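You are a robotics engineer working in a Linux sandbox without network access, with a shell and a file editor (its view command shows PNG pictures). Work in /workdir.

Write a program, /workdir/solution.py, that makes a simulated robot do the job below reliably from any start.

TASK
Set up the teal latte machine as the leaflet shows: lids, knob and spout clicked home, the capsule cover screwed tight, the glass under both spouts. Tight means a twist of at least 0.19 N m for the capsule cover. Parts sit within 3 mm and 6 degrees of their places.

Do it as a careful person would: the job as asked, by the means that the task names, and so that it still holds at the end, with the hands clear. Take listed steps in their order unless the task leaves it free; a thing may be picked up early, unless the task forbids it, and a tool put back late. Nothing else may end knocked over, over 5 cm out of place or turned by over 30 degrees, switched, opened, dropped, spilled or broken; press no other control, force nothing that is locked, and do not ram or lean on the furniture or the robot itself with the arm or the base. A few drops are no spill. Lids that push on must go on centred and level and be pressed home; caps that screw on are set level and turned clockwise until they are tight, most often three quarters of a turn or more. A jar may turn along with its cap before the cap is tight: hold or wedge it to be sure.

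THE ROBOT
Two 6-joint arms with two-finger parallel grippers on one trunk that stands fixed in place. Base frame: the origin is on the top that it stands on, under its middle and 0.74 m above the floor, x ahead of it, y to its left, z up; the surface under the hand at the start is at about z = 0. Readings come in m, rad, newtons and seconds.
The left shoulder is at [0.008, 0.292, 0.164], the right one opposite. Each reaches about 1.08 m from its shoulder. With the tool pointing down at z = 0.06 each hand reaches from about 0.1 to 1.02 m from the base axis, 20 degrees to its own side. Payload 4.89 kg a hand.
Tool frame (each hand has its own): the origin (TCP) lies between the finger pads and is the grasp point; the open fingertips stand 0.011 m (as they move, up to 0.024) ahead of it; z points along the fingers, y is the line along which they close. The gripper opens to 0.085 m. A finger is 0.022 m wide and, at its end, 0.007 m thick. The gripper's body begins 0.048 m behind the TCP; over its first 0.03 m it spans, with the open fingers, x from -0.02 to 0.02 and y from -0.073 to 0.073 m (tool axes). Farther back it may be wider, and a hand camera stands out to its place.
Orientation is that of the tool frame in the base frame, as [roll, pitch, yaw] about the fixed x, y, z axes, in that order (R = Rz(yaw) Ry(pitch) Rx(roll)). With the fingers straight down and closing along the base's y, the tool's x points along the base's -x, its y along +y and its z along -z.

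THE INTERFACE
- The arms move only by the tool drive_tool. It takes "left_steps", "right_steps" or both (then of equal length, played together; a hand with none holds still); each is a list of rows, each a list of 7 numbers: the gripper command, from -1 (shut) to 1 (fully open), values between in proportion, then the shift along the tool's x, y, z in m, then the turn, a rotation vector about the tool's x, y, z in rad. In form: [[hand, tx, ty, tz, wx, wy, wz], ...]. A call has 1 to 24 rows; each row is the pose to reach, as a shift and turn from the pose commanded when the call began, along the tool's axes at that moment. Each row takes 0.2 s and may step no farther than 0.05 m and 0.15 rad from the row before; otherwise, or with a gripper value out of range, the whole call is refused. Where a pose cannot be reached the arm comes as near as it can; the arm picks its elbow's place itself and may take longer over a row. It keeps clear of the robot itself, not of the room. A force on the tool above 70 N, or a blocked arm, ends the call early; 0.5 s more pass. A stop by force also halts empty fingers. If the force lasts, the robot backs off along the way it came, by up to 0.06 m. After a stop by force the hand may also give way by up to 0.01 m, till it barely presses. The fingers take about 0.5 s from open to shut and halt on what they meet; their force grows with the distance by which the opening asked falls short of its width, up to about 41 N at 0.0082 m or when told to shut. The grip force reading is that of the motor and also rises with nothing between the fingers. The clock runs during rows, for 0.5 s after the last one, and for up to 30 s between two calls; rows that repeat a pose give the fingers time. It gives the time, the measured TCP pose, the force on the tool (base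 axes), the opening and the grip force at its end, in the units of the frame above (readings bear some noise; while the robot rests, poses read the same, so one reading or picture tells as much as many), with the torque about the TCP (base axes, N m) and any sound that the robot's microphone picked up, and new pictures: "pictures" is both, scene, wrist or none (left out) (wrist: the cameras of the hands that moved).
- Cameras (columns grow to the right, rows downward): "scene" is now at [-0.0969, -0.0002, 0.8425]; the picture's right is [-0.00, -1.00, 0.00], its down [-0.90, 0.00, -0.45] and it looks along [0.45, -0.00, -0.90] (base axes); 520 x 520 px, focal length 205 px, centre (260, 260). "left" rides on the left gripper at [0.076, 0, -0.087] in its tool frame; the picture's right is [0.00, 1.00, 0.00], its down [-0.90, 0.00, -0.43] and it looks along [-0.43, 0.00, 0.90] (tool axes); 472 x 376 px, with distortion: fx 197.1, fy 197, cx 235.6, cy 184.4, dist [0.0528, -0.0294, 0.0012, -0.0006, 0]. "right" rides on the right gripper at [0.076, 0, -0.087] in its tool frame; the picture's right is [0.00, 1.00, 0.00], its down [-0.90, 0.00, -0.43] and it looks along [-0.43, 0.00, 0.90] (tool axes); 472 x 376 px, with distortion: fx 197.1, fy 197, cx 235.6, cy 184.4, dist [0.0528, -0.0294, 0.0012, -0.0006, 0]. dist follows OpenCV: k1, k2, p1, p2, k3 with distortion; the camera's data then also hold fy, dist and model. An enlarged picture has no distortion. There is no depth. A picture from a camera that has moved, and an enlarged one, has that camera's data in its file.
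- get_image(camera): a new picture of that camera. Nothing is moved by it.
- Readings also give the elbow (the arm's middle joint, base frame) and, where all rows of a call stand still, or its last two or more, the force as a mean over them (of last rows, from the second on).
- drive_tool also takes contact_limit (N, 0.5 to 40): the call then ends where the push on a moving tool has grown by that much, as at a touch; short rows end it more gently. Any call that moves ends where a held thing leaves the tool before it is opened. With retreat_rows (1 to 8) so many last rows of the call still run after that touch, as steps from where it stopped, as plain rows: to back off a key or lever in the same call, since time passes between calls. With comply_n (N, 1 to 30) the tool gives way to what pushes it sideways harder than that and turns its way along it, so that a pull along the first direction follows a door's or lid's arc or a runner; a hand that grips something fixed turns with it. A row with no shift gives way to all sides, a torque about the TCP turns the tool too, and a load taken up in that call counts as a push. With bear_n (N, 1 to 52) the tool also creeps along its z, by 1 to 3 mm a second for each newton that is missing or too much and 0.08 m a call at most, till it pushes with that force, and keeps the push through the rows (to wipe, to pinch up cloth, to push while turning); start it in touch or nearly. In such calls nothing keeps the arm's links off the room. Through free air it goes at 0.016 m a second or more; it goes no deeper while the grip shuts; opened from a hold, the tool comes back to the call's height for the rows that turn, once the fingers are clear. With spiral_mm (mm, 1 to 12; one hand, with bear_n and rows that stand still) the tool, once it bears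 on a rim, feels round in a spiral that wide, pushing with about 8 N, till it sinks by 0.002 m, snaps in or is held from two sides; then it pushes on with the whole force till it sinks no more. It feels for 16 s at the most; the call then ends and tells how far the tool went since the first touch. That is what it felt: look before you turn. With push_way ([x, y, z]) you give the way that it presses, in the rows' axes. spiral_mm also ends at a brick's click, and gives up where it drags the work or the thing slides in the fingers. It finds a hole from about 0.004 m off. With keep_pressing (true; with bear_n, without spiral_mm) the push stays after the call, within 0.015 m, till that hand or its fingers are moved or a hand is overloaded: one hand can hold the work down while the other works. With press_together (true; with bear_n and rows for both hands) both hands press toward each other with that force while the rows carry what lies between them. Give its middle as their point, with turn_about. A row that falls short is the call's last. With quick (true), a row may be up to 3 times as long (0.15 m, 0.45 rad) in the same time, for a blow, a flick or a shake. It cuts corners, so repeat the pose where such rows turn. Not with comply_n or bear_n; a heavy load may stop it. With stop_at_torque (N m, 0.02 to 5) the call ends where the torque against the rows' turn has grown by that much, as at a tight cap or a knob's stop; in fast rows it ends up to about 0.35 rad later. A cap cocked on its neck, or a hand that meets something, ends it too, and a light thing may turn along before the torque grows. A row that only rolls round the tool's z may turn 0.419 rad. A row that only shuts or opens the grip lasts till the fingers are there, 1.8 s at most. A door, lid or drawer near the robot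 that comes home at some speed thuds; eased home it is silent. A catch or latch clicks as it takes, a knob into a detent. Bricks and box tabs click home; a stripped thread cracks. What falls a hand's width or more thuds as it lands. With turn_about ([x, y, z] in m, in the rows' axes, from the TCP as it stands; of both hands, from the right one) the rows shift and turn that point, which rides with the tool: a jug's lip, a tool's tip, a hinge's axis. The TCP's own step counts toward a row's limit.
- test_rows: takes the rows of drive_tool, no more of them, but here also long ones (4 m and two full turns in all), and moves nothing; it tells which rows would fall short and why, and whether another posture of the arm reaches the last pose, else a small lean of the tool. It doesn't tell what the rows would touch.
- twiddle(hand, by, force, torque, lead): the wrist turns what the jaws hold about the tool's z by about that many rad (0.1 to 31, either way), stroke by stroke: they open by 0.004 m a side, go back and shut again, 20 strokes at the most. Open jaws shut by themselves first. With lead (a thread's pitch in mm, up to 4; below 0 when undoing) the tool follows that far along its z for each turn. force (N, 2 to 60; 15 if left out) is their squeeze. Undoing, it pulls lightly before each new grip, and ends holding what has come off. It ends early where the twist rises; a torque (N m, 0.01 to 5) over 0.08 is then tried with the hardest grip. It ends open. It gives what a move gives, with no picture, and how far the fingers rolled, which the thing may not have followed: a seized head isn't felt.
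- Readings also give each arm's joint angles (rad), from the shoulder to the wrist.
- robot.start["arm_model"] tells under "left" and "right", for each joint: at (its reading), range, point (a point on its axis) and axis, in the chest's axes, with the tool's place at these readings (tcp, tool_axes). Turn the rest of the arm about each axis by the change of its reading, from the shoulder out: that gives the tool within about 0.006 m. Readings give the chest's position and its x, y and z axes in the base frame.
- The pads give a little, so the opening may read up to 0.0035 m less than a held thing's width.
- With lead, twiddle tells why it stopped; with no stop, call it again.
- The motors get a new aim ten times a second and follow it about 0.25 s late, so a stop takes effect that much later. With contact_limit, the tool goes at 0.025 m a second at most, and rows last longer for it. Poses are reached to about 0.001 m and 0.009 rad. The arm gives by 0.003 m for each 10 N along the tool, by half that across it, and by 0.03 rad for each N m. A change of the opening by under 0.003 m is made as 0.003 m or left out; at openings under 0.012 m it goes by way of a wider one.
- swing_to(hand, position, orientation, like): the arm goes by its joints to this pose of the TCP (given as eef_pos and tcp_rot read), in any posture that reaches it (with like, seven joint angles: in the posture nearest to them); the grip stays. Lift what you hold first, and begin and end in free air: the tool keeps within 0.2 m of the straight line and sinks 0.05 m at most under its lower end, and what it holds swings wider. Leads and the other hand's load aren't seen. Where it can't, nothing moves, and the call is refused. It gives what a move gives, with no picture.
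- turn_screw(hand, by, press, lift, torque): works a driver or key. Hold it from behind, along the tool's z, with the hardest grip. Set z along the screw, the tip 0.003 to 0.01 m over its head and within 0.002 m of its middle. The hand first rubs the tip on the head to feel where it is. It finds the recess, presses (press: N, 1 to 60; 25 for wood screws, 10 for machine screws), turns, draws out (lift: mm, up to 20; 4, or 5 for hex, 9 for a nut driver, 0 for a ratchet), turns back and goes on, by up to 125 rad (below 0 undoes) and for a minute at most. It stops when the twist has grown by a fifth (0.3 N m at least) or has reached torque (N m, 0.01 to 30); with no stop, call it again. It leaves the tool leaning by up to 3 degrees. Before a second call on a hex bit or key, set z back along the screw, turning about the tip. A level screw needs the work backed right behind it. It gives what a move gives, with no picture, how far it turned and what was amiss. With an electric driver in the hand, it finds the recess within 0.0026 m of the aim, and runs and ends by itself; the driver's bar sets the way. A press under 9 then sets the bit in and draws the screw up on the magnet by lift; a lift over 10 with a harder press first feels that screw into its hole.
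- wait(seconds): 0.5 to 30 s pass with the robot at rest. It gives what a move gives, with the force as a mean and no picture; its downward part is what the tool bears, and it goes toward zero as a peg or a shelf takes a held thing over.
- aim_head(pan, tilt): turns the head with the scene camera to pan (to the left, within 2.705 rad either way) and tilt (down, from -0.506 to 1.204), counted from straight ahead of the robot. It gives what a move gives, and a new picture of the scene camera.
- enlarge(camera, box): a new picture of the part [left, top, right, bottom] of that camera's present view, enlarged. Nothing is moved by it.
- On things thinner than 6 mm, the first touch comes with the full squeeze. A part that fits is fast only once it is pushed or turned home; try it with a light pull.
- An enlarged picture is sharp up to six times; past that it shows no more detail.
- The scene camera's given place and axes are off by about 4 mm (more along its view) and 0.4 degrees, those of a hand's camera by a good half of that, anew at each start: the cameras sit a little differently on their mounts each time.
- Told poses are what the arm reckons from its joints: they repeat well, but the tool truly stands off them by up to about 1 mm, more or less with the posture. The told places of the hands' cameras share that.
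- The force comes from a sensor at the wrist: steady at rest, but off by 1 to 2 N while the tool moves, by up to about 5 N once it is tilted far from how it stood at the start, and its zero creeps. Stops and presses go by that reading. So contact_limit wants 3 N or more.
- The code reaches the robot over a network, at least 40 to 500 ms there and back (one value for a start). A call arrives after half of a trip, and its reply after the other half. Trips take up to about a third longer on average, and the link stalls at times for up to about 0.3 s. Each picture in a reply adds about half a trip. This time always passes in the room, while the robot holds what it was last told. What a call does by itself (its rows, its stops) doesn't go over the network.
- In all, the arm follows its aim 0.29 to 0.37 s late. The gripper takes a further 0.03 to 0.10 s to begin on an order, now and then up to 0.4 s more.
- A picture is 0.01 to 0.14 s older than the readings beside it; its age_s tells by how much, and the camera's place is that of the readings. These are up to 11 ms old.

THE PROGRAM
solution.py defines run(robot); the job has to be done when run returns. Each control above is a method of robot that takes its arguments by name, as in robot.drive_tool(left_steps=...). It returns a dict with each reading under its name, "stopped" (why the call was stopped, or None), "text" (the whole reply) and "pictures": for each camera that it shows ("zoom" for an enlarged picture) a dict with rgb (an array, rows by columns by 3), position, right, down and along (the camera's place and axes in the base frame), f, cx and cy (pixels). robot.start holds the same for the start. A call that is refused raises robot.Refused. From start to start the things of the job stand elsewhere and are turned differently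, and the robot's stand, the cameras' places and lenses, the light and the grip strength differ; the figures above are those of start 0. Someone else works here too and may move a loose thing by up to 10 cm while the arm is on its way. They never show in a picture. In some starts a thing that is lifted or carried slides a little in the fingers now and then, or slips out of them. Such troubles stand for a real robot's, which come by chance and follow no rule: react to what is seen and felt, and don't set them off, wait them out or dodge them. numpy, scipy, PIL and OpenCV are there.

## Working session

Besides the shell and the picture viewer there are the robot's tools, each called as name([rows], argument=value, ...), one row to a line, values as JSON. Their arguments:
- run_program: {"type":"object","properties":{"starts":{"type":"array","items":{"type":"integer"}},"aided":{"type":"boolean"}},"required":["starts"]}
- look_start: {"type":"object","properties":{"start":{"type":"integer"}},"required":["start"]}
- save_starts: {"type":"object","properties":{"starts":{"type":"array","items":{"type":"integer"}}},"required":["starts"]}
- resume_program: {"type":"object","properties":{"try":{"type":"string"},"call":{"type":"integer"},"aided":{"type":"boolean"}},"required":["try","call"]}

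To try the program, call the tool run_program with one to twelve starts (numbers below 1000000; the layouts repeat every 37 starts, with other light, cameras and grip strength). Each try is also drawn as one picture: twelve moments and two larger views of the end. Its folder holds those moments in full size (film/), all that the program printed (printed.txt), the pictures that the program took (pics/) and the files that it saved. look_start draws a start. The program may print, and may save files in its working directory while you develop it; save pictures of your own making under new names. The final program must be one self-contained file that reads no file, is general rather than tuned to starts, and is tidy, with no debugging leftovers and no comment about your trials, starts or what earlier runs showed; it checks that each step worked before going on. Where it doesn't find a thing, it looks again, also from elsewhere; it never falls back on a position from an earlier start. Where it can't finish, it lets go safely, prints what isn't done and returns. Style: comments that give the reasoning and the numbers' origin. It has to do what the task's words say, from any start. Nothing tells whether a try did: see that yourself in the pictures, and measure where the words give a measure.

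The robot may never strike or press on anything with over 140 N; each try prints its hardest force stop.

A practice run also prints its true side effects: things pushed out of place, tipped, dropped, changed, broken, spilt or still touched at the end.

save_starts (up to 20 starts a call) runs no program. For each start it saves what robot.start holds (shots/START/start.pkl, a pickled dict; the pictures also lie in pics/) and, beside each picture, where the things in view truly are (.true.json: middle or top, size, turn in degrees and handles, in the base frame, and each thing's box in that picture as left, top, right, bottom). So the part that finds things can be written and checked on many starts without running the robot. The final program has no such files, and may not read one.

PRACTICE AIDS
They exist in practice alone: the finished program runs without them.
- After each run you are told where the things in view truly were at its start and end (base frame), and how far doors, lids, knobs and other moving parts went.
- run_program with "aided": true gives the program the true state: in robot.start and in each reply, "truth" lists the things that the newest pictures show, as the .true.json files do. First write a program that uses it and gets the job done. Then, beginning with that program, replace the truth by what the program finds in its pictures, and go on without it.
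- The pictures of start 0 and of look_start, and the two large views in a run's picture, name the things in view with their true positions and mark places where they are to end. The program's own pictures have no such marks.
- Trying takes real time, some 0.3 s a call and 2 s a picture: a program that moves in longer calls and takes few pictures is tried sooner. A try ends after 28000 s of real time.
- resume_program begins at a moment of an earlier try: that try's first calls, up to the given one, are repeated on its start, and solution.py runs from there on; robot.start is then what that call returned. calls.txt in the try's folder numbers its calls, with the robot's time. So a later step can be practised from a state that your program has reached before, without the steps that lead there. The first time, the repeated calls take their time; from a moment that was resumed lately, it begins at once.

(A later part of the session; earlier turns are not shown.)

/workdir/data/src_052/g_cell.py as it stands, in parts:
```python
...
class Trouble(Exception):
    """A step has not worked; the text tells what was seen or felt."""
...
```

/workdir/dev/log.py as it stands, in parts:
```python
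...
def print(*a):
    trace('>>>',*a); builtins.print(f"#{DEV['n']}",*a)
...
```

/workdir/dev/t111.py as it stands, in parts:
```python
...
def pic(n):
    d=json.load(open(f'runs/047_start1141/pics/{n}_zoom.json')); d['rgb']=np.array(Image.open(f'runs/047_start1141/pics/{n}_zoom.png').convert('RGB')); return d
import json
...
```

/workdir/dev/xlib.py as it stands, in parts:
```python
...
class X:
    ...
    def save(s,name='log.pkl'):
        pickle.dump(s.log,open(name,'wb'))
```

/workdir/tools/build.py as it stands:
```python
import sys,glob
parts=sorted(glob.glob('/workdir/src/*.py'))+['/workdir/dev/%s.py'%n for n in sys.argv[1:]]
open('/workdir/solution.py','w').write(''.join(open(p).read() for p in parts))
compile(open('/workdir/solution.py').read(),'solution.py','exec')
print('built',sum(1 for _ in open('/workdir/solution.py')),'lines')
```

```bash
cd /workdir && cat src/g_cell.py | sed -n 1,269p
```

```text
# -------------------------------------------------------------- the robot

class Trouble(Exception):
    """A step has not worked; the text tells what was seen or felt."""


class Hand(Arm):
    """An arm with its latest readings, its camera, and what it holds: (part, its pose in the tool)."""

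    def __init__(self, side, start):
        super().__init__(start['arm_model'][side]['point'][0])
        self.side = side
        self.opening = .085
        self.load = None
        self.read(start)
        self.camera = Camera(start['pictures'][side], self.pose)

    def read(self, reply):
        self.pose = shift(*reply[self.side + '_eef_pos'])
        self.pose[:3, :3] = Rotation.from_euler('xyz', reply[self.side + '_tcp_rot']).as_matrix()
        self.joints = np.delete(reply[self.side + '_joint angles'], 2)
        self.width = float(np.clip(reply[self.side + '_gripper_width'], 0, .085))
        self.force = np.array(reply[self.side + '_contact_force'], float)

    @property
    def load_pose(self):
        return self.pose @ self.load[1]

    @property
    def pads_yaw(self):
        """The heading of the pads' faces, across the line along which they close."""
        return math.atan2(-self.pose[0, 1], self.pose[1, 1])

    def carrying_to(self, pose):
        """The tool pose that brings the load to this pose."""
        return pose @ inv(self.load[1])


class Camera:
    """A camera's lens and whole picture, and how it rides on its carrier: as told, and the correction to that."""

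    def __init__(self, picture, carrier):
        self.whole = {key: picture[key] for key in ('rgb', 'f', 'cx', 'cy')}
        told = shift(*picture['position'])
        told[:3, :3] = Rotation.from_matrix(np.transpose([picture[k] for k in ('right', 'down', 'along')])).as_matrix()
        self.on_carrier = inv(carrier) @ told
        self.mount = np.zeros(6)


def eased(length):
    """Stops from 0 to 1 along a way that is this many full steps long, slower at both ends.

    The last stop comes twice: the arm lags by a third of a second, and readings are wanted at rest.
    """
    speeds = [min(1., .35 * (k + 1)) for k in range(int(length / 2) + 3)]
    count = next(n for n in range(1, len(speeds) + 1) if 2 * sum(speeds[:n]) >= length)
    steps = np.array(speeds[:count] + speeds[count - 1::-1] + [0])
    return np.cumsum(steps) / steps.sum()


class Cell:
    """The robot, and where the things are thought to be."""

    def __init__(self, robot):
        self.robot = robot
        self.hands = [Hand('left', robot.start), Hand('right', robot.start)]
        self.scene = Camera(robot.start['pictures']['scene'], np.eye(4))
        self.places = {BENCH: np.eye(4), MAST: np.eye(4)}
        self.seated = []
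        # The parts that have fallen at some time, and so may lie in any attitude.
        self.dropped = set()
        # (thing, pose) for where a missing thing may be: still to be looked at, and looked at in vain.
        self.hunches, self.tried = [], []
        # Where to search first. The arms' feet hide most from the scene camera.
        self.trail = [hand.foot for hand in self.hands]
        self.last_seen = {}
        # Whether the part in work has clicked home or has been screwed tight.
        self.fast = False
        # Whether the machine has had a jolt since the parts that lie loose on it were last seen.
        self.shaken = False
        # After one hard stop, every move is made slowly and ends at a touch.
        self.wary = False

    def call(self, control, **arguments):
        try:
            reply = getattr(self.robot, control)(**arguments)
        except self.robot.Refused as refusal:
            raise Trouble(f'{control} was refused: {refusal}') from refusal
        for hand in self.hands:
            if hand.side + '_eef_pos' in reply:
                hand.read(reply)
        self.fast |= 'snap' in reply['text']
        self.wary |= 'passed its limit' in str(reply['stopped'])
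        for hand in self.hands:
            stop = str(hand.side + '_steps' in arguments and reply['stopped'])
            hand.margin += .012 * ('on something' in stop)
            # Shut on a load, the fingers stand some 8 mm wider than they are asked to.
            if hand.load and ('left the tool' in stop or hand.width < hand.opening + MM):
                part, pose, hand.load = hand.load[0], hand.load_pose, None
                # It has fallen into its seat, if it was over that, or else onto the bench.
                seat = self.places[part.host] @ part.seat if part.host in self.places else np.eye(4)
                over = norm(seat[:2, 3] - pose[:2, 3]) < .03
                self.dropped.add(part)
                self.lose(part, standing(*pose[:2, 3], yaw_of(pose), over * seat[2, 3]))
                # It may still hang between the fingers, where no search would find it.
                self.jaws(hand, opened(hand.width))
                raise Trouble(f'the {part.name} has slipped out of the fingers')
        return reply

    def other(self, hand):
        return self.hands[hand is self.hands[0]]

    def unfitted(self):
        return [part for part in PARTS if part not in self.seated]

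    def missing(self):
        held = [hand.load[0] for hand in self.hands if hand.load]
        return [thing for thing in (MACHINE, BLOCK, *PARTS) if thing not in (*self.places, *self.seated, *held)]

    def attitudes(self, things):
        """(thing, rest, span of headings) for each way in which these things may stand or lie.

        Much looks nearly the same turned by half, so each half turn counts as a way of its own.
        """
        return [(thing, rest, (start, min(start + math.pi, last))) for thing in things
                for rest, (first, last) in thing.rests + thing.falls * (thing in self.dropped)
                for start in np.arange(first, max(last, first + DEG), math.pi)]

    def lose(self, thing, pose):
        """Give up a thing's place, with those of the parts on it, and search from this pose on."""
        stuck = [part for part in IN_BLOCK if part not in self.seated]
        for lost in (thing, *{MACHINE: self.seated, BLOCK: stuck}.get(thing, ())):
            self.places.pop(lost, None)
        self.hunches.append((thing, pose))
        self.trail = [pose[:3, 3]]
        self.last_seen[thing] = pose

    def open_hunches(self):
        """The hunches that are still worth a look; the block's holes count among them."""
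        holes = [(part, self.places[BLOCK] @ hole) for part, hole in IN_BLOCK.items() if BLOCK in self.places]
        return [(thing, pose) for thing, pose in holes + self.hunches
                if thing in self.missing() and vacant(thing, pose, self.places)
                and not any(other is thing and alike(thing, pose, there) for other, there in self.tried)]

    def with_seated(self, places):
        """Add to these places those of the parts that sit on the machine."""
        for part in self.seated:
            if part.host in places:
                places.setdefault(part, places[part.host] @ part.seat)
        return places

    def space(self, hand, beside=True):
        """The hand's room among all that is known or suspected, with the other arm beside it or not."""
        places = self.with_seated({**dict(self.open_hunches()[::-1]), **self.places})
        return Space(hand, places, self.other(hand), self.other(hand).joints if beside else None)

    def drive(self, hand, poses, **options):
        """Play these tool poses as rows. Gives the last reply, at the first stop at the latest."""
        origin = hand.pose
        for first in range(0, len(poses), 24):
            steps = [inv(origin) @ pose for pose in poses[first:first + 24]]
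            rows = [[hand.opening / .0425 - 1, *map(float, step[:3, 3]), *map(float, rotvec(step))] for step in steps]
            reply = self.call('drive_tool', **{hand.side + '_steps': rows}, **options)
            if reply['stopped']:
                break
            origin = origin @ steps[-1]
        return reply

    def line(self, hand, goal, step=.02, **options):
        """Go straight to the goal, by at most this step (m) a row."""
        way = inv(hand.pose) @ goal
        length = max(norm(way[:3, 3]) / step, norm(rotvec(way)) / .1)
        return self.drive(hand, [between(hand.pose, goal, share) for share in eased(length)], **options)

    def go(self, hand, goal, step=.02, **options):
        """Go straight to the goal, where nothing should be in the way."""
        self.arrive(hand, goal, self.line(hand, goal, step, **(self.guard() | options)))

    def guard(self):
        """15 N is well above what the wrist's sensor is off by in a tilted, moving hand."""
        return dict(contact_limit=15) if self.wary else {}

    def arrive(self, hand, goal, reply):
        if reply['stopped']:
            raise Trouble(f'the {hand.side} hand was {reply["stopped"].split(";")[0]}')
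        if norm(hand.pose[:3, 3] - goal[:3, 3]) > .01:
            raise Trouble(f'the {hand.side} hand fell short of its goal')

    def settle(self, hand, goal, point=(0, 0, 0), within=.2 * MM):
        """Work off what the joints' play leaves between the goal and this point of the tool."""
        for _ in range(4):
            if norm((apply(goal, point) - apply(hand.pose, point))[:2]) < within:
                break
            self.go(hand, goal)

    def jaws(self, hand, opening):
        hand.opening = float(np.clip(opening, 0, .085))
        self.drive(hand, [hand.pose] * 2)

    def route(self, hand, joints, patience=200):
        """While a thing's place isn't known, the hand keeps above the tallest."""
        return self.space(hand).route(hand.joints, joints, hand.width, hand.load, .25 * bool(self.missing()), patience)

    def gets_to(self, hand, postures):
        """Go to the first of these postures to which there is a free way, and tell whether there was one."""
        for joints in postures:
            if np.abs(joints - hand.joints).max() < .01:
                return True
            if (way := self.route(hand, joints)) is not None:
                self.follow(hand, way, self.guard())
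                return True
        return False

    def travel(self, hand, goal, feeling=0.):
        """Go to this tool pose by a way that is clear of everything. The planner has found one before, by chance.

        Within the distance 'feeling' of the goal the hand goes slowly and stops at a touch.
        """
        way = self.route(hand, hand.solve(goal)[0], 1000)
        if way is None:
            raise Trouble(f'no free way for the {hand.side} hand')
        points = hand.links(way)[0][:, :3, 3]
        near = np.argmax(np.linalg.norm(points - points[-1], axis=1) < feeling) if feeling else len(way)
        for stretch, guard in ((way[:near + 1], self.guard()), (way[near:], dict(contact_limit=8))):
            if len(stretch) > 1:
                self.follow(hand, stretch, guard)

    def follow(self, hand, way, guard):
        poses = hand.links(way)[0]
        # Rows may step 0.05 m and 0.15 rad; a load is carried more gently.
        lengths = [max(norm(b[:3, 3] - a[:3, 3]) / (.03 if hand.load else .04), norm(rotvec(inv(a) @ b)) / .125)
                   for a, b in zip(poses, poses[1:])]
        along = np.r_[0, np.cumsum(lengths)]
        stops = eased(along[-1]) * along[-1]
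        rows = hand.links(np.transpose([np.interp(stops, along, q) for q in way.T]))[0]
        self.arrive(hand, poses[-1], self.drive(hand, rows, **guard))

    def outlook(self, hand, joints=None, picture=None):
        """What this hand's camera (None: the scene camera) has in sight, as the arm stands or with these joints.

        Without a picture it serves to work out what would show.
        """
        camera, carrier, shapes, balls = hand.camera if hand else self.scene, np.eye(4), [], []
        for each in self.hands:
            supposed = each is hand and joints is not None
            poses, links = each.links(joints if supposed else each.joints)
            pose = poses[0] if supposed else each.pose
            carrier = pose if each is hand else carrier
            balls.append(np.c_[links[0], each.RADII])
            shapes.append((hand_shape(round(each.width, 3)), pose))
            if each.load:
                shapes.append((each.load[0].shape, pose @ each.load[1]))
        return View(picture or camera.whole, carrier @ camera.on_carrier, camera.mount,
                    self.places, shapes, np.vstack(balls))

    def look(self, hand, points, margin=.012):
        """A picture by this hand's camera (None: the scene camera), enlarged to these points and a margin (m)."""
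        view = self.outlook(hand)
        in_camera = apply(inv(view.pose), points)
        pixels, pad = view.pixels(in_camera), margin * view.f / max(in_camera[:, 2].min(), .05)
        low, high = np.clip(pixels.min(0) - pad, 0, view.size), np.clip(pixels.max(0) + pad, 0, view.size)
        # Enlarging by more than six shows no more detail.
        span = view.size * np.clip(((high - low) / view.size).max(), 1 / 6, 1)
        corner = np.clip((low + high - span) / 2, 0, view.size - span)
        box = [int(round(edge)) for edge in (*corner, *(corner + span))]
        reply = self.call('enlarge', camera=hand.side if hand else 'scene', box=box)
        return self.outlook(hand, picture=reply['pictures']['zoom'])
```

```bash
cd /workdir && for d in runs/04[4-9]* runs/05*; do n=${d##*start}; if grep -q "force on the tool changed" $d/printed.txt 2>/dev/null; then echo $d layout $((n%37)) $(grep -c "Trouble.*force on the tool changed" $d/printed.txt); fi; done; echo; for d in runs/04[0-9]* runs/05*; do n=${d##*start}; n=${n%%_*}; if [ $((n%37)) = 24 ]; then echo $d; grep Trouble $d/printed.txt; fi; done; python3 - <<'E'
import re
L=[l.split() for l in open('/workdir/runs/052_start1208/calls.txt')]
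out=[]
for a,b in zip(L,L[1:]):
    out.append('%s%s(%.0f)'%(a[0],a[3][0],float(b[1])-float(a[1])))
print(' '.join(out[40:]))
E
```

```text
runs/052_start1184 layout 0 1
runs/052_start1208 layout 24 2

runs/040_start24
runs/041_start24
runs/042_start24
runs/047_start1134
runs/052_start1208
Trouble: the right hand was stopped in row 3 (right hand): the force on the tool changed by as much as was asked.
Trouble: the right hand was stopped in row 9 (right hand): the force on the tool changed by as much as was asked.
41d(0) 42e(7) 43d(0) 44e(4) 45d(5) 46d(0) 47e(7) 48d(0) 49e(4) 50d(0) 51e(0) 52e(0) 53e(0) 54e(0) 55e(0) 56e(0) 57e(2) 58e(10) 59d(1) 60d(0) 61e(2) 62d(3) 63d(0) 64e(2) 65d(1) 66d(1) 67d(1) 68d(1) 69d(2) 70d(0) 71e(0) 72e(0) 73e(0) 74e(0) 75e(0) 76e(0) 77e(0) 78e(0) 79e(0) 80e(0) 81e(5) 82d(3) 83d(0) 84e(2) 85d(2) 86d(1) 87d(2) 88d(0) 89e(0) 90e(0) 91e(0) 92e(0) 93e(0) 94e(0) 95e(0) 96e(0) 97e(0) 98e(0) 99e(0) 100e(9) 101d(1) 102d(0) 103e(2) 104d(2) 105d(0) 106e(2) 107d(1) 108d(1) 109d(1) 110d(1) 111d(2) 112d(0) 113e(0) 114e(0) 115e(0) 116e(0) 117e(0) 118e(0) 119e(0) 120e(0) 121e(0) 122e(0) 123e(8) 124d(2) 125d(6) 126d(0) 127e(0) 128e(3) 129d(1) 130d(1) 131d(1) 132d(1) 133d(5) 134d(1) 135d(2) 136d(1) 137d(4) 138d(3) 139d(4) 140d(2) 141d(2) 142d(2) 143d(0) 144e(0) 145e(0) 146e(0) 147e(0) 148e(0) 149e(0) 150e(0) 151e(0) 152e(6) 153d(4) 154d(1) 155d(0) 156e(2) 157d(2) 158d(0) 159e(2) 160d(1) 161d(1) 162d(1) 163d(1) 164d(2) 165d(0) 166e(0) 167e(0) 168e(0) 169e(0) 170e(0) 171e(0) 172e(0) 173e(0) 174e(0) 175e(2) 176d(3) 177d(7) 178d(0) 179e(0) 180e(3) 181d(1) 182d(1) 183d(1) 184d(1) 185d(2) 186d(0) 187e(2) 188d(1) 189d(4) 190d(0) 191e(0) 192e(0) 193e(0) 194e(0) 195e(0) 196e(0) 197e(0) 198e(2) 199d(0) 200e(0) 201e(3) 202d(4) 203d(0) 204e(0) 205e(0) 206e(0) 207e(0) 208e(0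) 209e(0) 210e(0) 211e(6) 212d(4) 213d(0) 214e(3) 215d(2) 216d(1) 217d(2) 218d(0) 219e(0) 220e(0) 221e(0) 222e(0) 223e(0) 224e(0) 225e(0) 226e(0) 227e(0) 228e(7) 229d(2) 230d(6) 231d(2) 232d(1) 233d(0) 234e(2) 235d(2) 236d(0) 237e(2) 238d(1) 239d(1) 240d(1) 241d(1) 242d(2) 243d(0) 244e(0) 245e(0) 246e(0) 247e(0) 248e(0) 249e(0) 250e(0) 251e(0) 252e(5) 253d(7) 254d(0) 255e(0) 256e(3) 257d(1) 258d(1) 259d(1) 260d(1) 261d(2) 262d(1) 263d(2) 264d(0) 265e(0) 266e(0) 267e(0) 268e(0) 269e(0) 270e(0) 271e(6) 272d(1) 273d(0) 274e(2) 275d(3) 276d(0) 277e(2) 278d(1) 279d(1) 280d(1) 281d(1) 282d(2) 283d(0) 284e(0) 285e(0) 286e(0) 287e(0) 288e(0) 289e(0) 290e(0) 291e(0) 292e(0) 293e(5) 294d(5) 295d(0) 296e(0) 297e(3) 298d(1) 299d(1) 300d(1) 301d(1) 302d(4) 303d(1) 304d(2) 305d(0) 306e(0) 307e(0) 308e(0) 309e(0) 310e(0) 311e(0) 312e(0) 313e(0) 314e(0) 315e(7) 316d(1) 317d(0) 318e(2) 319d(2) 320d(0) 321e(2) 322d(1) 323d(2) 324d(0) 325e(0) 326e(0) 327e(0) 328e(0) 329e(0) 330e(0) 331e(0) 332e(0) 333e(4) 334d(6) 335d(0) 336e(0) 337e(3) 338d(1) 339d(2) 340d(2) 341d(2) 342d(2) 343d(2) 344d(1) 345d(2) 346d(0) 347e(0) 348e(0) 349e(0) 350e(0) 351e(0) 352e(0) 353e(0) 354e(0) 355e(4) 356d(3) 357d(0) 358e(6) 359d(1) 360d(0) 361e(1) 362d(2) 363d(0) 364e(2) 365d(1) 366d(1) 367d(2) 368d(2) 369d(0) 370e(0) 371e(0) 372e(0) 373e(0) 374e(0) 375e(0) 376e(4) 377d(5) 378d(0) 379e(0) 380e(3) 381d(1) 382d(1) 383d(1) 384d(1) 385d(2) 386d(1) 387d(2) 388d(0) 389e(0) 390e(0) 391e(0) 392e(0) 393e(0) 394e(5) 395d(1) 396d(0) 397e(1) 398d(3) 399d(0) 400e(2) 401d(1) 402d(1) 403d(1) 404d(2) 405d(0) 406e(0) 407e(0) 408e(0) 409e(0) 410e(0) 411e(0) 412e(4) 413d(6) 414d(0) 415e(0) 416e(3) 417d(2) 418d(28) 419t(25) 420t(1) 421d(2) 422d(0) 423e(1) 424e(0) 425e(0) 426e(0) 427e(0) 428e(0) 429e(0) 430e(3) 431d(0) 432e(6) 433d(1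) 434d(0) 435e(2) 436d(3) 437d(0) 438e(2) 439d(1) 440d(2) 441d(0) 442e(0) 443e(0) 444e(0) 445e(0) 446e(0) 447e(4) 448d(6) 449d(0) 450e(0) 451e(3) 452d(1) 453d(1) 454d(1) 455d(1) 456d(4) 457d(1) 458d(2) 459d(0) 460e(0) 461e(0) 462e(0) 463e(0) 464e(0) 465e(0) 466e(7) 467d(1) 468d(1) 469d(0) 470e(2) 471d(3) 472d(0) 473e(2) 474d(1) 475d(1) 476d(1) 477d(2) 478d(0) 479e(0) 480e(0) 481e(0) 482e(0) 483e(4) 484d(6) 485d(0) 486e(0) 487e(3) 488d(1) 489d(1) 490d(1) 491d(1) 492d(2) 493d(2) 494d(2) 495d(2) 496d(2) 497d(1) 498d(2) 499d(0) 500e(0) 501e(0) 502e(0) 503e(0) 504e(0) 505e(4) 506d(0) 507e(5) 508d(1) 509d(0) 510e(2) 511d(2) 512d(0) 513e(2) 514d(2) 515d(0) 516e(0) 517e(0) 518e(0) 519e(0) 520e(0) 521e(3) 522d(5) 523d(0) 524e(0) 525e(3) 526d(1) 527d(1) 528d(1) 529d(1) 530d(6) 531d(5) 532d(5) 533d(2) 534d(2) 535d(2) 536d(0) 537e(0) 538e(0) 539e(0) 540e(0) 541e(0) 542e(5) 543d(1) 544d(0) 545e(2) 546d(2) 547d(0) 548e(2) 549d(2) 550d(0) 551e(0) 552e(0) 553e(4) 554d(6) 555d(0) 556e(0) 557e(3) 558d(4) 559d(2) 560d(2) 561d(2) 562d(2) 563d(1) 564d(2) 565d(0) 566e(0) 567e(0) 568e(0) 569e(0) 570e(3) 571d(0) 572e(6) 573d(1) 574d(0) 575e(2) 576d(2) 577d(0) 578e(2) 579d(2) 580d(0) 581e(0) 582e(0) 583e(0) 584e(0) 585e(3) 586d(6) 587d(0) 588e(0) 589e(3) 590d(1) 591d(1) 592d(1) 593d(1) 594d(4) 595d(2) 596d(2) 597d(2) 598d(2) 599d(1) 600d(2) 601d(0) 602e(0) 603e(0) 604e(0) 605e(0) 606e(5) 607d(0) 608e(6) 609d(3) 610d(1) 611d(0) 612e(2) 613d(3) 614d(0) 615e(2) 616d(2) 617d(0) 618e(0) 619e(0) 620e(0) 621e(6) 622d(1) 623d(10) 624d(0) 625e(0) 626e(2) 627d(4) 628d(1) 629d(1) 630d(1) 631d(1) 632d(2) 633d(1) 634d(2) 635d(0) 636e(6) 637d(2)
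```

```bash
cd /workdir && sed -n '120,260p' runs/052_start1208/calls.txt | awk '{printf "%s:%s:%s ", $1,$2,substr($4,1,1)}'; echo; ls runs/052_start1208/pics/*.png | xargs -n1 basename | tr '\n' ' ' | sed 's/_zoom.png//g' | cut -c1-900; cat runs/052_start1208/pics/008_zoom.json | head -c 800
```

```text
120:204.8:e 121:204.9:e 122:205.0:e 123:205.1:e 124:212.8:d 125:215.2:d 126:220.9:d 127:220.9:e 128:221.3:e 129:224.1:d 130:225.3:d 131:226.6:d 132:227.9:d 133:229.1:d 134:233.8:d 135:235.1:d 136:237.5:d 137:238.9:d 138:243.0:d 139:245.8:d 140:250.1:d 141:251.7:d 142:253.7:d 143:255.3:d 144:255.4:e 145:255.8:e 146:256.0:e 147:256.1:e 148:256.3:e 149:256.4:e 150:256.5:e 151:256.7:e 152:256.8:e 153:262.4:d 154:266.9:d 155:268.2:d 156:268.2:e 157:269.9:d 158:271.8:d 159:271.9:e 160:273.6:d 161:274.8:d 162:276.0:d 163:277.2:d 164:278.4:d 165:280.5:d 166:280.5:e 167:280.9:e 168:281.1:e 169:281.2:e 170:281.3:e 171:281.5:e 172:281.6:e 173:281.7:e 174:281.8:e 175:282.0:e 176:283.5:d 177:286.5:d 178:293.1:d 179:293.2:e 180:293.6:e 181:296.8:d 182:298.0:d 183:299.2:d 184:300.5:d 185:301.7:d 186:303.3:d 187:303.3:e 188:305.0:d 189:306.2:d 190:310.0:d 191:310.1:e 192:310.3:e 193:310.4:e 194:310.5:e 195:310.7:e 196:310.8:e 197:310.9:e 198:311.1:e 199:313.4:d 200:313.5:e 201:313.9:e 202:317.1:d 203:320.9:d 204:321.0:e 205:321.1:e 206:321.3:e 207:321.4:e 208:321.5:e 209:321.6:e 210:321.8:e 211:321.9:e 212:327.4:d 213:331.5:d 214:331.6:e 215:334.2:d 216:336.1:d 217:337.3:d 218:339.7:d 219:339.8:e 220:339.9:e 221:340.1:e 222:340.2:e 223:340.3:e 224:340.4:e 225:340.6:e 226:340.7:e 227:340.9:e 228:341.0:e 229:347.8:d 230:349.8:d 231:355.3:d 232:357.3:d 233:358.5:d 234:358.6:e 235:360.2:d 236:362.2:d 237:362.2:e 238:363.8:d 239:365.1:d 240:366.3:d 241:367.5:d 242:368.7:d 243:370.7:d 244:370.8:e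 245:371.2:e 246:371.4:e 247:371.5:e 248:371.6:e 249:371.8:e 250:371.9:e 251:372.1:e 252:372.2:e 253:377.1:d 254:384.1:d 255:384.1:e 256:384.5:e 257:387.7:d 258:388.9:d 259:390.1:d 260:391.4:d 
000_left.png 000_right.png 000_scene.png 001 002 004 005 006 007 008 012 015 018 022 025 029 032 033 034 035 039 040 041 043 046 048 051 055 058 062 065 067 068 069 070 071 072 073 074 078 081 089 090 091 092 093 094 095 096 097 098 099 103 109 110 111 112 113 114 115 116 117 118 119 120 124 127 135 136 137 138 139 140 141 142 143 144 145 150 151 170 171 172 173 174 175 176 177 178 183 186 193 194 195 197 198 199 200 201 202 203 207 208 216 220 221 222 223 224 225 226 227 230 231 234 235 236 237 238 239 240 241 245 250 251 252 253 254 255 256 257 258 259 266 269 277 278 279 280 281 282 283 284 285 288 289 299 300 301 302 303 304 305 308 312 319 320 321 322 323 324 325 326 327 328 331 332 342 343 344 345 346 347 348 349 350 351 354 358 362 363 364 365 366 367 368 369 370 373 374 385 386 387 388 389 390 391 392 393 396 400 403 409 410 411 412 413 414 415 418 419 429 430 431 432 433 434 437
{"position": [-0.0974, -0.0152, 0.8437], "right": [-0.2366, -0.9716, 0.0], "down": [-0.861, 0.2097, -0.4634], "along": [0.4503, -0.1096, -0.8861], "f": 1159.0, "cx": 896.5, "cy": 238.3, "age_s": 0.042}
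```

```bash
cd /workdir && python3 tools/build.py names log routes && cat dev/log.py | head -80
```

```text
built 2814 lines

import pickle, traceback, os, builtins, time as _time
from PIL import Image as _Image
np.set_printoptions(precision=2,suppress=True,linewidth=200)
DEV={'truth':{},'n':0,'log':[],'job':None,'fits':[],'t':0,'notes':[]}
os.makedirs('fits',exist_ok=True)
_TR=open('trace.txt','w')
def trace(*a): builtins.print(*a,file=_TR,flush=True)
def print(*a):
    trace('>>>',*a); builtins.print(f"#{DEV['n']}",*a)
SHAPES={id(t.shape):t for t in TRUE_NAMES.values()}
class _Robot:
    def __init__(s,robot): s.robot=robot; s.start=robot.start; s.Refused=robot.Refused
    def __getattr__(s,control):
        def f(**a):
            DEV['n']+=1; r=getattr(s.robot,control)(**a); DEV['last']=r; return r
        return f
_call=Cell.call
def _logged(self,control,**a):
    DEV['job']=self; DEV['last']=None
    try: return _call(self,control,**a)
    finally:
        if DEV['last']: _note(self,control,a,DEV['last'])
def _note(self,control,a,r):
    DEV['t']=r.get('time',DEV['t'])
    for t in r.get('truth') or []:
        o=DEV['truth'].get(t['name']); DEV['truth'][t['name']]=t
        th=TRUE_NAMES.get(t['name'])
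        if o and th in self.places and th not in self.seated and DEV.get('stage')!='slide_tray' and norm(np.subtract(o['centre'],t['centre']))>.004 and norm(np.subtract(t['centre'][:2],self.places[th][:2,3]))>(.03 if th is SPOUT else .006): print(f"TRUTH MOVED {t['name']} {o['centre']} -> {t['centre']} tilt {t.get('tilt')}")
    if DEV.get('stage') in ('press','let_go','press_with_fingertips') and TUBE in self.seated and KNOB in self.seated and SPOUT not in self.seated:
        tp=true_places(DEV['truth'].values())
        if SPOUT in tp and FROTHING_LID in tp: trace(f"    #{DEV['n']} spoutyaw {DEV['stage']} {wrap(yaw_of(tp[SPOUT])-yaw_of(tp[FROTHING_LID]))/DEG:.0f}", 'fresh' if any(TRUE_NAMES.get(t['name']) is SPOUT for t in r.get('truth') or []) else 'stale')
    extra=[l for l in r['text'].split('\n') if l and not l.startswith(('left_','right_','time','chest','head pan','left:','right:','zoom','scene','left joints allow','right joints allow'))]
    h=[x for x in self.hands if x.side+'_steps' in a or a.get('hand')==x.side]
    if h and (r['stopped'] or extra or control!='drive_tool' or DEV.get('all')):
        h=h[0]; txt=' | '.join(extra).replace('the force on the tool changed by as much as was asked; the commanded pose now lies on the row\'s line, as far along as the tool got','TOUCH')
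        trace(f"    #{DEV['n']} t={r['time']:.0f} {control} {h.side} p={h.pose[:3,3]*1e3} F={h.force} M={np.array(r[h.side+'_moment'])} w={h.width*1e3:.1f} ff={r[h.side+'_finger_force']}", txt[:330])
    for k,p in r['pictures'].items():
        DEV['log'].append(dict(p,n=DEV['n'],kind=k,cam=a.get('camera'),truth=dict(DEV['truth']),seen=[t['name'] for t in r.get('truth') or []],stage=DEV.get('stage'),
            places={t.name:P.copy() for t,P in self.places.items()},seated=[t.name for t in self.seated],scene_mount=self.scene.mount.copy(),
            hunches=[(t.name,P.copy()) for t,P in self.hunches],dropped=[t.name for t in self.dropped],
            hands={x.side:dict(pose=x.pose.copy(),joints=x.joints.copy(),width=x.width,mount=x.camera.mount.copy(),on_carrier=x.camera.on_carrier,load=x.load and (x.load[0].name,x.load[1].copy())) for x in self.hands}))
        DEV['log'][-1]['rgb']=cv2.imencode('.png',p['rgb'])[1]
Cell.call=_logged
def _vs(thing,T):
    tr=true_places(DEV['truth'].values()).get(thing)
    return '' if tr is None else f"vs truth {(T[:3,3]-tr[:3,3])*1e3} {wrap(yaw_of(T)-yaw_of(tr),thing.period or 1e-9)/DEG:.1f}"
def _save(v,shape,T,label):
    im=v.rgb.copy()
    for p in v.edges(shape,inv(v.pose)@T)[1]: cv2.circle(im,tuple(np.round(p*8).astype(int)),6,(255,0,0),-1,cv2.LINE_AA,3)
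    cv2.putText(im,f"{DEV['n']} {label}",(3,14),0,.5,(255,255,0),1,cv2.LINE_AA)
    _Image.fromarray(im).save(f"fits/{DEV['n']:04d}_{label[:-5].replace(' ','_')}.jpg",quality=85)
_refit=refit
def refit(view,shape,pose,spread,*a,**k):
    new,met=_refit(view,shape,pose,spread,*a,**k)
    if not DEV.get('seeking') and DEV.get('stage') in ('measure_seat','calibrate'): DEV['fits'].append((view,shape,pose,new,met))
    return new,met
_seek=seek
def seek(view,shape,pose,*a,**k):
    DEV['seeking']=True
    try: new,met=_seek(view,shape,pose,*a,**k)
    finally: DEV['seeking']=False
    if DEV.get('stage') in ('measure','measure_load','check'): DEV['fits'].append((view,shape,pose,new,met))
    return new,met
_fit=fit
def fit(terms,spread,reaches,start=0.):
    x,met=_fit(terms,spread,reaches,start)
    if spread is AS_A_WHOLE: trace(f"    #{DEV['n']} whole met {met:.2f} x {x/MM_DEG}")
    return x,met
_cands=candidates
def candidates(rests,views):
    t0=_time.process_time(); out=_cands(rests,views)
    trace(f"    #{DEV['n']} search {len(rests)} rests, {len(views)} views, {_time.process_time()-t0:.1f} s")
    for m,t,T in out[:16]:
        if m>.3: trace(f"        {m:.2f} {t.name} {T[:3,3]*1e3} lean {lean_of(T)/DEG:.0f} {_vs(t,T)}")
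    return out
_ident=identify
def identify(view,things,hunch):
    m,t,T=out=_ident(view,things,hunch)
    trace(f"    #{DEV['n']} identify {hunch[0].name} -> {m:.2f} {t.name} {T[:3,3]*1e3} lean {lean_of(T)/DEG:.0f} {_vs(t,T)}")
```

run_program(starts=[1208,1184], aided=true)

```text
start 1208: the program ran to its end; ended at 935 s after 610 calls; force stops 0; side effects: none; picture: runs/053_start1208/film.png
truly, at the start (base frame, m): teal latte machine middle [0.408, -0.068, 0.092], turned -88.0 degrees; small drip tray middle [0.515, 0.286, 0.012], turned -86.0 degrees; drip grid middle [0.204, -0.214, 0.007], turned -7.0 degrees; tall water tank middle [0.19, -0.088, 0.07], turned 153.0 degrees; purple coffee capsule middle [0.116, -0.257, 0.013], turned 165.0 degrees; short milk container middle [0.51, -0.464, 0.048], turned 26.0 degrees; suction tube middle [0.335, -0.371, 0.069], turned -112.0 degrees; latte glass middle [0.171, 0.197, 0.038], turned 149.0 degrees; water tank lid middle [0.402, 0.164, 0.013], turned -180.0 degrees; capsule cover middle [0.209, 0.101, 0.023], turned 90.0 degrees; frothing lid middle [0.278, -0.487, 0.015], turned -38.0 degrees; froth knob middle [0.213, -0.009, 0.011], turned -172.0 degrees; milk spout middle [0.361, -0.304, 0.038], turned -112.0 degrees; letter d middle [0.443, -0.546, 0.038], turned -90.0 degrees; letter e middle [0.443, -0.592, 0.038], turned -90.0 degrees; letter h middle [0.387, -0.546, 0.038], turned -90.0 degrees
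truly, at the end (base frame, m): teal latte machine middle [0.408, -0.068, 0.092], turned -88.0 degrees; small drip tray middle [0.363, -0.072, 0.02], turned 92.0 degrees; drip grid middle [0.362, -0.072, 0.033], turned 92.0 degrees; tall water tank middle [0.423, 0.023, 0.082], turned 92.0 degrees; purple coffee capsule middle [0.432, -0.07, 0.188], turned 135.0 degrees; short milk container middle [0.366, -0.165, 0.06], turned 92.0 degrees; suction tube middle [0.37, -0.179, 0.083], turned -43.0 degrees; latte glass middle [0.362, -0.072, 0.078], turned -45.0 degrees; water tank lid middle [0.423, 0.023, 0.159], turned 92.0 degrees; capsule cover middle [0.433, -0.07, 0.198], turned -140.0 degrees; frothing lid middle [0.366, -0.165, 0.116], turned -88.0 degrees; froth knob middle [0.37, -0.179, 0.142], turned -96.0 degrees; milk spout middle [0.351, -0.115, 0.134], turned -88.0 degrees; leaflet middle [0.622, -0.07, 0.233], turned -91.0 degrees; drying block middle [0.352, -0.328, 0.018], turned -112.0 degrees; letter d middle [0.443, -0.546, 0.038], turned -90.0 degrees
#484 TRUTH MOVED froth knob [0.213, -0.009, 0.011] -> [0.222, 0.066, 0.011] tilt 0
#486 Trouble: the froth knob does not show where it was.
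#609 The latte machine is set up.
off: []
calls 610 time 935 cpu 149

start 1184: the program ran to its end; ended at 1482 s after 715 calls; force stops 0; side effects: none; picture: runs/053_start1184/film.png
truly, at the start (base frame, m): teal latte machine middle [0.373, -0.061, 0.092], turned -94.0 degrees; small drip tray middle [0.122, -0.079, 0.012], turned -168.0 degrees; drip grid middle [0.526, 0.214, 0.007], turned 114.0 degrees; tall water tank middle [0.259, 0.342, 0.07], turned -142.0 degrees; short milk container middle [0.468, -0.384, 0.048], turned 72.0 degrees; suction tube middle [0.273, -0.353, 0.069], turned -79.0 degrees; latte glass middle [0.171, 0.129, 0.038], turned -28.0 degrees; water tank lid middle [0.461, 0.332, 0.013], turned -142.0 degrees; capsule cover middle [0.222, 0.027, 0.023], turned -92.0 degrees; frothing lid middle [0.366, -0.378, 0.015], turned 92.0 degrees; froth knob middle [0.251, -0.424, 0.011], turned -26.0 degrees; milk spout middle [0.259, -0.282, 0.038], turned -79.0 degrees; leaflet middle [0.624, -0.07, 0.233], turned -90.0 degrees; letter d middle [0.443, -0.546, 0.038], turned -90.0 degrees; letter h middle [0.387, -0.546, 0.038], turned -90.0 degrees; letter e middle [0.443, -0.592, 0.038], turned -90.0 degrees
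truly, at the end (base frame, m): teal latte machine middle [0.373, -0.06, 0.092], turned -94.0 degrees; small drip tray middle [0.327, -0.059, 0.02], turned -94.0 degrees; drip grid middle [0.327, -0.06, 0.033], turned -95.0 degrees; tall water tank middle [0.4, 0.028, 0.082], turned -94.0 degrees; short milk container middle [0.322, -0.152, 0.06], turned 86.0 degrees; suction tube middle [0.324, -0.167, 0.083], turned 26.0 degrees; latte glass middle [0.326, -0.059, 0.078], turned 74.0 degrees; water tank lid middle [0.4, 0.028, 0.159], turned -94.0 degrees; capsule cover middle [0.398, -0.065, 0.198], turned 79.0 degrees; frothing lid middle [0.322, -0.152, 0.116], turned -95.0 degrees; froth knob middle [0.325, -0.167, 0.142], turned -14.0 degrees; milk spout middle [0.312, -0.101, 0.134], turned -92.0 degrees; leaflet middle [0.624, -0.07, 0.233], turned -90.0 degrees; drying block middle [0.264, -0.308, 0.018], turned -79.0 degrees; letter d middle [0.443, -0.546, 0.038], turned -90.0 degrees; letter h middle [0.387, -0.546, 0.038], turned -90.0 degrees
#79 Trouble: the drip tray has slipped out of the fingers.
#714 The latte machine is set up.
off: []
calls 715 time 1481 cpu 171
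```

```bash
cd /workdir && python3 tools/build.py && cmp solution.py data/solution_052.py && echo restored && grep -n -v "search\|^        \|whole met" runs/053_start1208/trace.txt | sed -n '30,110p' | cut -c1-230
```

```text
built 2646 lines
restored
57:    #44 identify drip tray -> 0.59 drip tray [515.02 286.22  -0.19] lean 0 vs truth [ 0.02  0.22 -0.19] -0.8
58:#44 t=112 == go_and_see right froth knob  
59:    #47 identify froth knob -> 0.66 froth knob [212.52  -8.76  -0.19] lean 0 vs truth [-0.48  0.24 -0.19] -0.0
60:#47 t=121 == go_and_see right milk container  
61:    #49 identify milk container -> 0.57 milk container [ 509.41 -464.17   -0.19] lean 0 vs truth [-0.59 -0.17 -0.19] -0.2
62:#51 t=132 == tiles
70:    #58 identify frothing lid -> 0.73 frothing lid [ 277.43 -487.3     0.  ] lean 0 vs truth [-0.57 -0.3   0.  ] -0.0
71:#58 t=132 == detour drip tray
72:#58 t=132 == take water tank [left cost 2.3 tilt 0 w 54 BENCH]
73:    #61 measure water tank met 0.77 moved [ 1.37  0.17 -0.26] [-0.01  0.17 -0.19] vs truth [ 0.37 -0.35 -0.45] 0.1
74:    #64 measure water tank met 0.71 moved [0.21 0.31 0.37] [-0.    0.2   0.42] vs truth [0.39 0.05 0.18] 0.5
75:    #70 measure_load water tank met 0.60 moved [ 0.58 -0.05  0.23] [ 0.09  0.35 -0.04] vs truth [-0.04  0.1   0.34] 0.5
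76:    #71 review right machine met 0.63 moved 1.8 
77:    #72 review right tank lid met 0.70 moved 2.4 
78:    #73 review left drip grid met 0.94 moved 0.7 
79:    #74 review scene glass met 0.87 moved 2.2 
80:    #75 review left capsule met 0.71 moved 0.7 
81:    #76 review scene drying block met 0.66 moved 1.3 
82:    #77 review left capsule cover met 0.70 moved 2.8 
83:    #78 review left froth knob met 0.76 moved 1.4 
84:    #79 review right milk container met 0.70 moved 2.0 
85:    #80 review right frothing lid met 0.86 moved 0.2 
86:#81 t=159 == hand_on water tank [left cost 2.3 tilt 0 w 54 BENCH] 
87:#81 t=159 == set_down left 
88:    #81 route water tank start gap 50.0 end gap 36.3 least 28.8 top 198 leaflet vs truth [-0.72 -0.44 -0.19] -0.5
89:    #84 measure_load water tank met 0.60 moved [-0.21 -0.22 -0.06] [-0.02 -0.11 -0.06] vs truth [ 0.17 -0.58  0.18] 0.0
90:    #86 t=172 drive_tool left p=[340.5 320.3 128.8] F=[ 1.  -0.1 -0.2] M=[0.01 0.13 0.02] w=54.1 ff=35.6 stopped in row 7 (left hand): TOUCH
91:    #89 review right machine met 0.63 moved 1.9 
92:    #90 review right tank lid met 0.67 moved 2.3 
93:    #91 review scene drip grid met 0.76 moved 0.7 
94:    #92 review scene glass met 0.82 moved 2.1 
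95:    #93 review scene drying block met 0.66 moved 1.3 
96:    #94 review scene capsule cover met 0.79 moved 1.0 
97:    #95 review left drip tray met 0.75 moved 0.8 
98:    #96 review scene froth knob met 0.71 moved 0.3 
99:    #97 review right milk container met 0.71 moved 2.2 
100:    #98 review right frothing lid met 0.86 moved 0.2 
101:    #99 review left water tank met 0.85 moved 0.3 
102:#100 t=176 == take drip tray [left cost 8.6 tilt -24 w 56]
103:    #103 measure drip tray met 0.78 moved [ 0.58 -0.09 -0.91] [ 0.02  0.01 -0.02] vs truth [ 0.59  0.13 -1.1 ] -0.8
104:    #106 measure drip tray met 0.79 moved [-0.04  0.01 -0.6 ] [ 0.03 -0.01 -0.01] vs truth [ 0.56  0.14 -0.79] -0.8
105:    #109 measure_load drip tray met 0.77 moved [-0.27 -0.1  -0.46] [ 0.04 -0.01 -0.1 ] vs truth [ 0.99  0.34 -0.95] 0.1
106:    #110 review right machine met 0.62 moved 1.9 
107:    #111 review right tank lid met 0.71 moved 2.4 
108:    #112 review scene drip grid met 0.76 moved 0.7 
109:    #113 review scene glass met 0.80 moved 2.0 
110:    #114 review scene drying block met 0.66 moved 1.1 
111:    #115 review scene capsule cover met 0.78 moved 1.0 
112:    #116 review scene froth knob met 0.71 moved 0.3 
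113:    #117 review right milk container met 0.69 moved 2.1 
114:    #118 review right frothing lid met 0.86 moved 0.2 
115:#119 t=198 == hand_on drip tray [left cost 8.6 tilt -24 w 56] 
116:#119 t=198 == put drip tray [left cost 7.4 tilt -24 w 56]
117:    #120 route drip tray start gap 12.9 end gap 28.5 least 12.9 top 300 leaflet vs truth [-0.62 -0.32 -0.19] -0.5
118:    #124 measure_load drip tray met 0.77 moved [ 1.06 -0.76 -0.5 ] [ 1.81 -0.04 -0.17] vs truth [-0.48 -0.56 -1.35] -0.3
123:    #131 t=233 drive_tool left p=[298.5 -75.2  38.6] F=[0.8 0.  1.1] M=[0.01 0.16 0.03] w=55.9 ff=35.0 stopped in row 20 (left hand): TOUCH
124:    drip tray: load - goal [ 0.24 -0.22 -0.67] F=[0.8 0.  1.1]
125:#133 t=236 == finish left drip tray 
126:#133 t=236 == slide_tray left
127:    #137 t=249 drive_tool left p=[309.2 -74.8  40.5] F=[ 0.  -0.3  0.9] M=[0.03 0.11 0.02] w=0.0 ff=32.6 stopped in row 19 (left hand): TOUCH
128:    #141 check drip tray met 0.65 moved [ 0.35  0.58 -0.08] [1.08 0.94 0.62] vs truth [-0.02 -0.56  0.23] 0.5
129:    #142 review left machine met 0.71 moved 1.1 
130:    #143 review right drip grid met 0.90 moved 2.6 
131:    #144 review scene glass met 0.87 moved 2.3 
132:    #145 review right capsule met 0.86 moved 1.6 
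133:    #146 review right drying block met 0.73 moved 1.4 
134:    #147 review left froth knob met 0.85 moved 0.8 
135:    #148 review right frothing lid met 0.93 moved 0.5 
136:#149 t=254 == take drip grid [right cost 3.9 tilt 26 w 56]
137:    #153 measure drip grid met 0.86 moved [ 0.76  0.37 -0.24] [ 0.07  0.   -0.  ] vs truth [-0.25 -0.57 -0.43] 0.1
138:    #156 measure drip grid met 0.84 moved [ 0.18 -0.3   0.05] [0.09 0.   0.01] vs truth [-0.07 -0.86 -0.14] 0.1
139:    #160 measure_load drip grid met 0.83 moved [ 0.21 -0.02 -0.13] [ 0.23  0.03 -0.05] vs truth [-0.49 -0.69  0.21] 0.2
140:    #161 review left machine met 0.63 moved 1.4 
141:    #162 review left tank lid met 0.88 moved 0.5 
142:    #163 review scene glass met 0.80 moved 2.1 
143:    #164 review scene capsule met 0.80 moved 0.3 
144:    #165 review scene capsule cover met 0.75 moved 0.9 
145:    #166 review scene froth knob met 0.68 moved 0.3 
146:    #167 review scene frothing lid met 0.87 moved 1.7 
147:    #168 review left water tank met 0.84 moved 1.1 
148:#169 t=276 == hand_on drip grid [right cost 3.9 tilt 26 w 56] 
```

```bash
cd /workdir && python3 - <<'E'
import glob,json
from PIL import Image,ImageDraw
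import numpy as np
d='runs/052_start1208/'
L=[l.split() for l in open(d+'calls.txt')]
en=[int(l[0]) for l in L if l[3]=='enlarge']
P=sorted(glob.glob(d+'pics/*_zoom.png'))
print(len(en),len(P))
sel=[(n,p) for n,p in zip(en,P) if n in (156,159,166,179,180,187,200,201,214,219,234,237)]
W=400;H=320
im=Image.new('RGB',(4*W,3*H))
for k,(n,p) in enumerate(sel):
    j=json.load(open(p[:-3]+'json')); print(n,p[-12:],j['position'],j['along'])
    i=Image.open(p).resize((W,H)); ImageDraw.Draw(i).text((4,4),str(n),fill='yellow'); im.paste(i,(k%4*W,k//4*H))
im.save('pics/stops1208.png')
E
```

```text
320 320
156 183_zoom.png [0.2196, -0.0778, 0.1032] [-0.0936, -0.7788, -0.6202]
159 186_zoom.png [0.2215, -0.0782, 0.0752] [-0.0998, -0.7734, -0.626]
166 193_zoom.png [0.2208, -0.0787, 0.1031] [-0.0998, -0.7769, -0.6218]
179 207_zoom.png [0.203, -0.0804, 0.1418] [0.7803, 0.0317, -0.6246]
180 208_zoom.png [0.2029, -0.0804, 0.1418] [0.7802, 0.0317, -0.6247]
187 216_zoom.png [0.2236, -0.0779, 0.1066] [0.7826, 0.0235, -0.6221]
200 230_zoom.png [0.2048, -0.0805, 0.1419] [0.7745, 0.0229, -0.6322]
201 231_zoom.png [0.2048, -0.0805, 0.142] [0.7745, 0.023, -0.6322]
214 245_zoom.png [0.2574, -0.117, 0.1137] [-0.7809, -0.0231, -0.6243]
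219 250_zoom.png [0.3675, 0.2875, 0.4682] [0.4288, -0.0067, -0.9033]
234 266_zoom.png [0.2577, -0.1141, 0.1038] [-0.7831, -0.0343, -0.6208]
237 269_zoom.png [0.2568, -0.1148, 0.075] [-0.7784, -0.0288, -0.6272]
```

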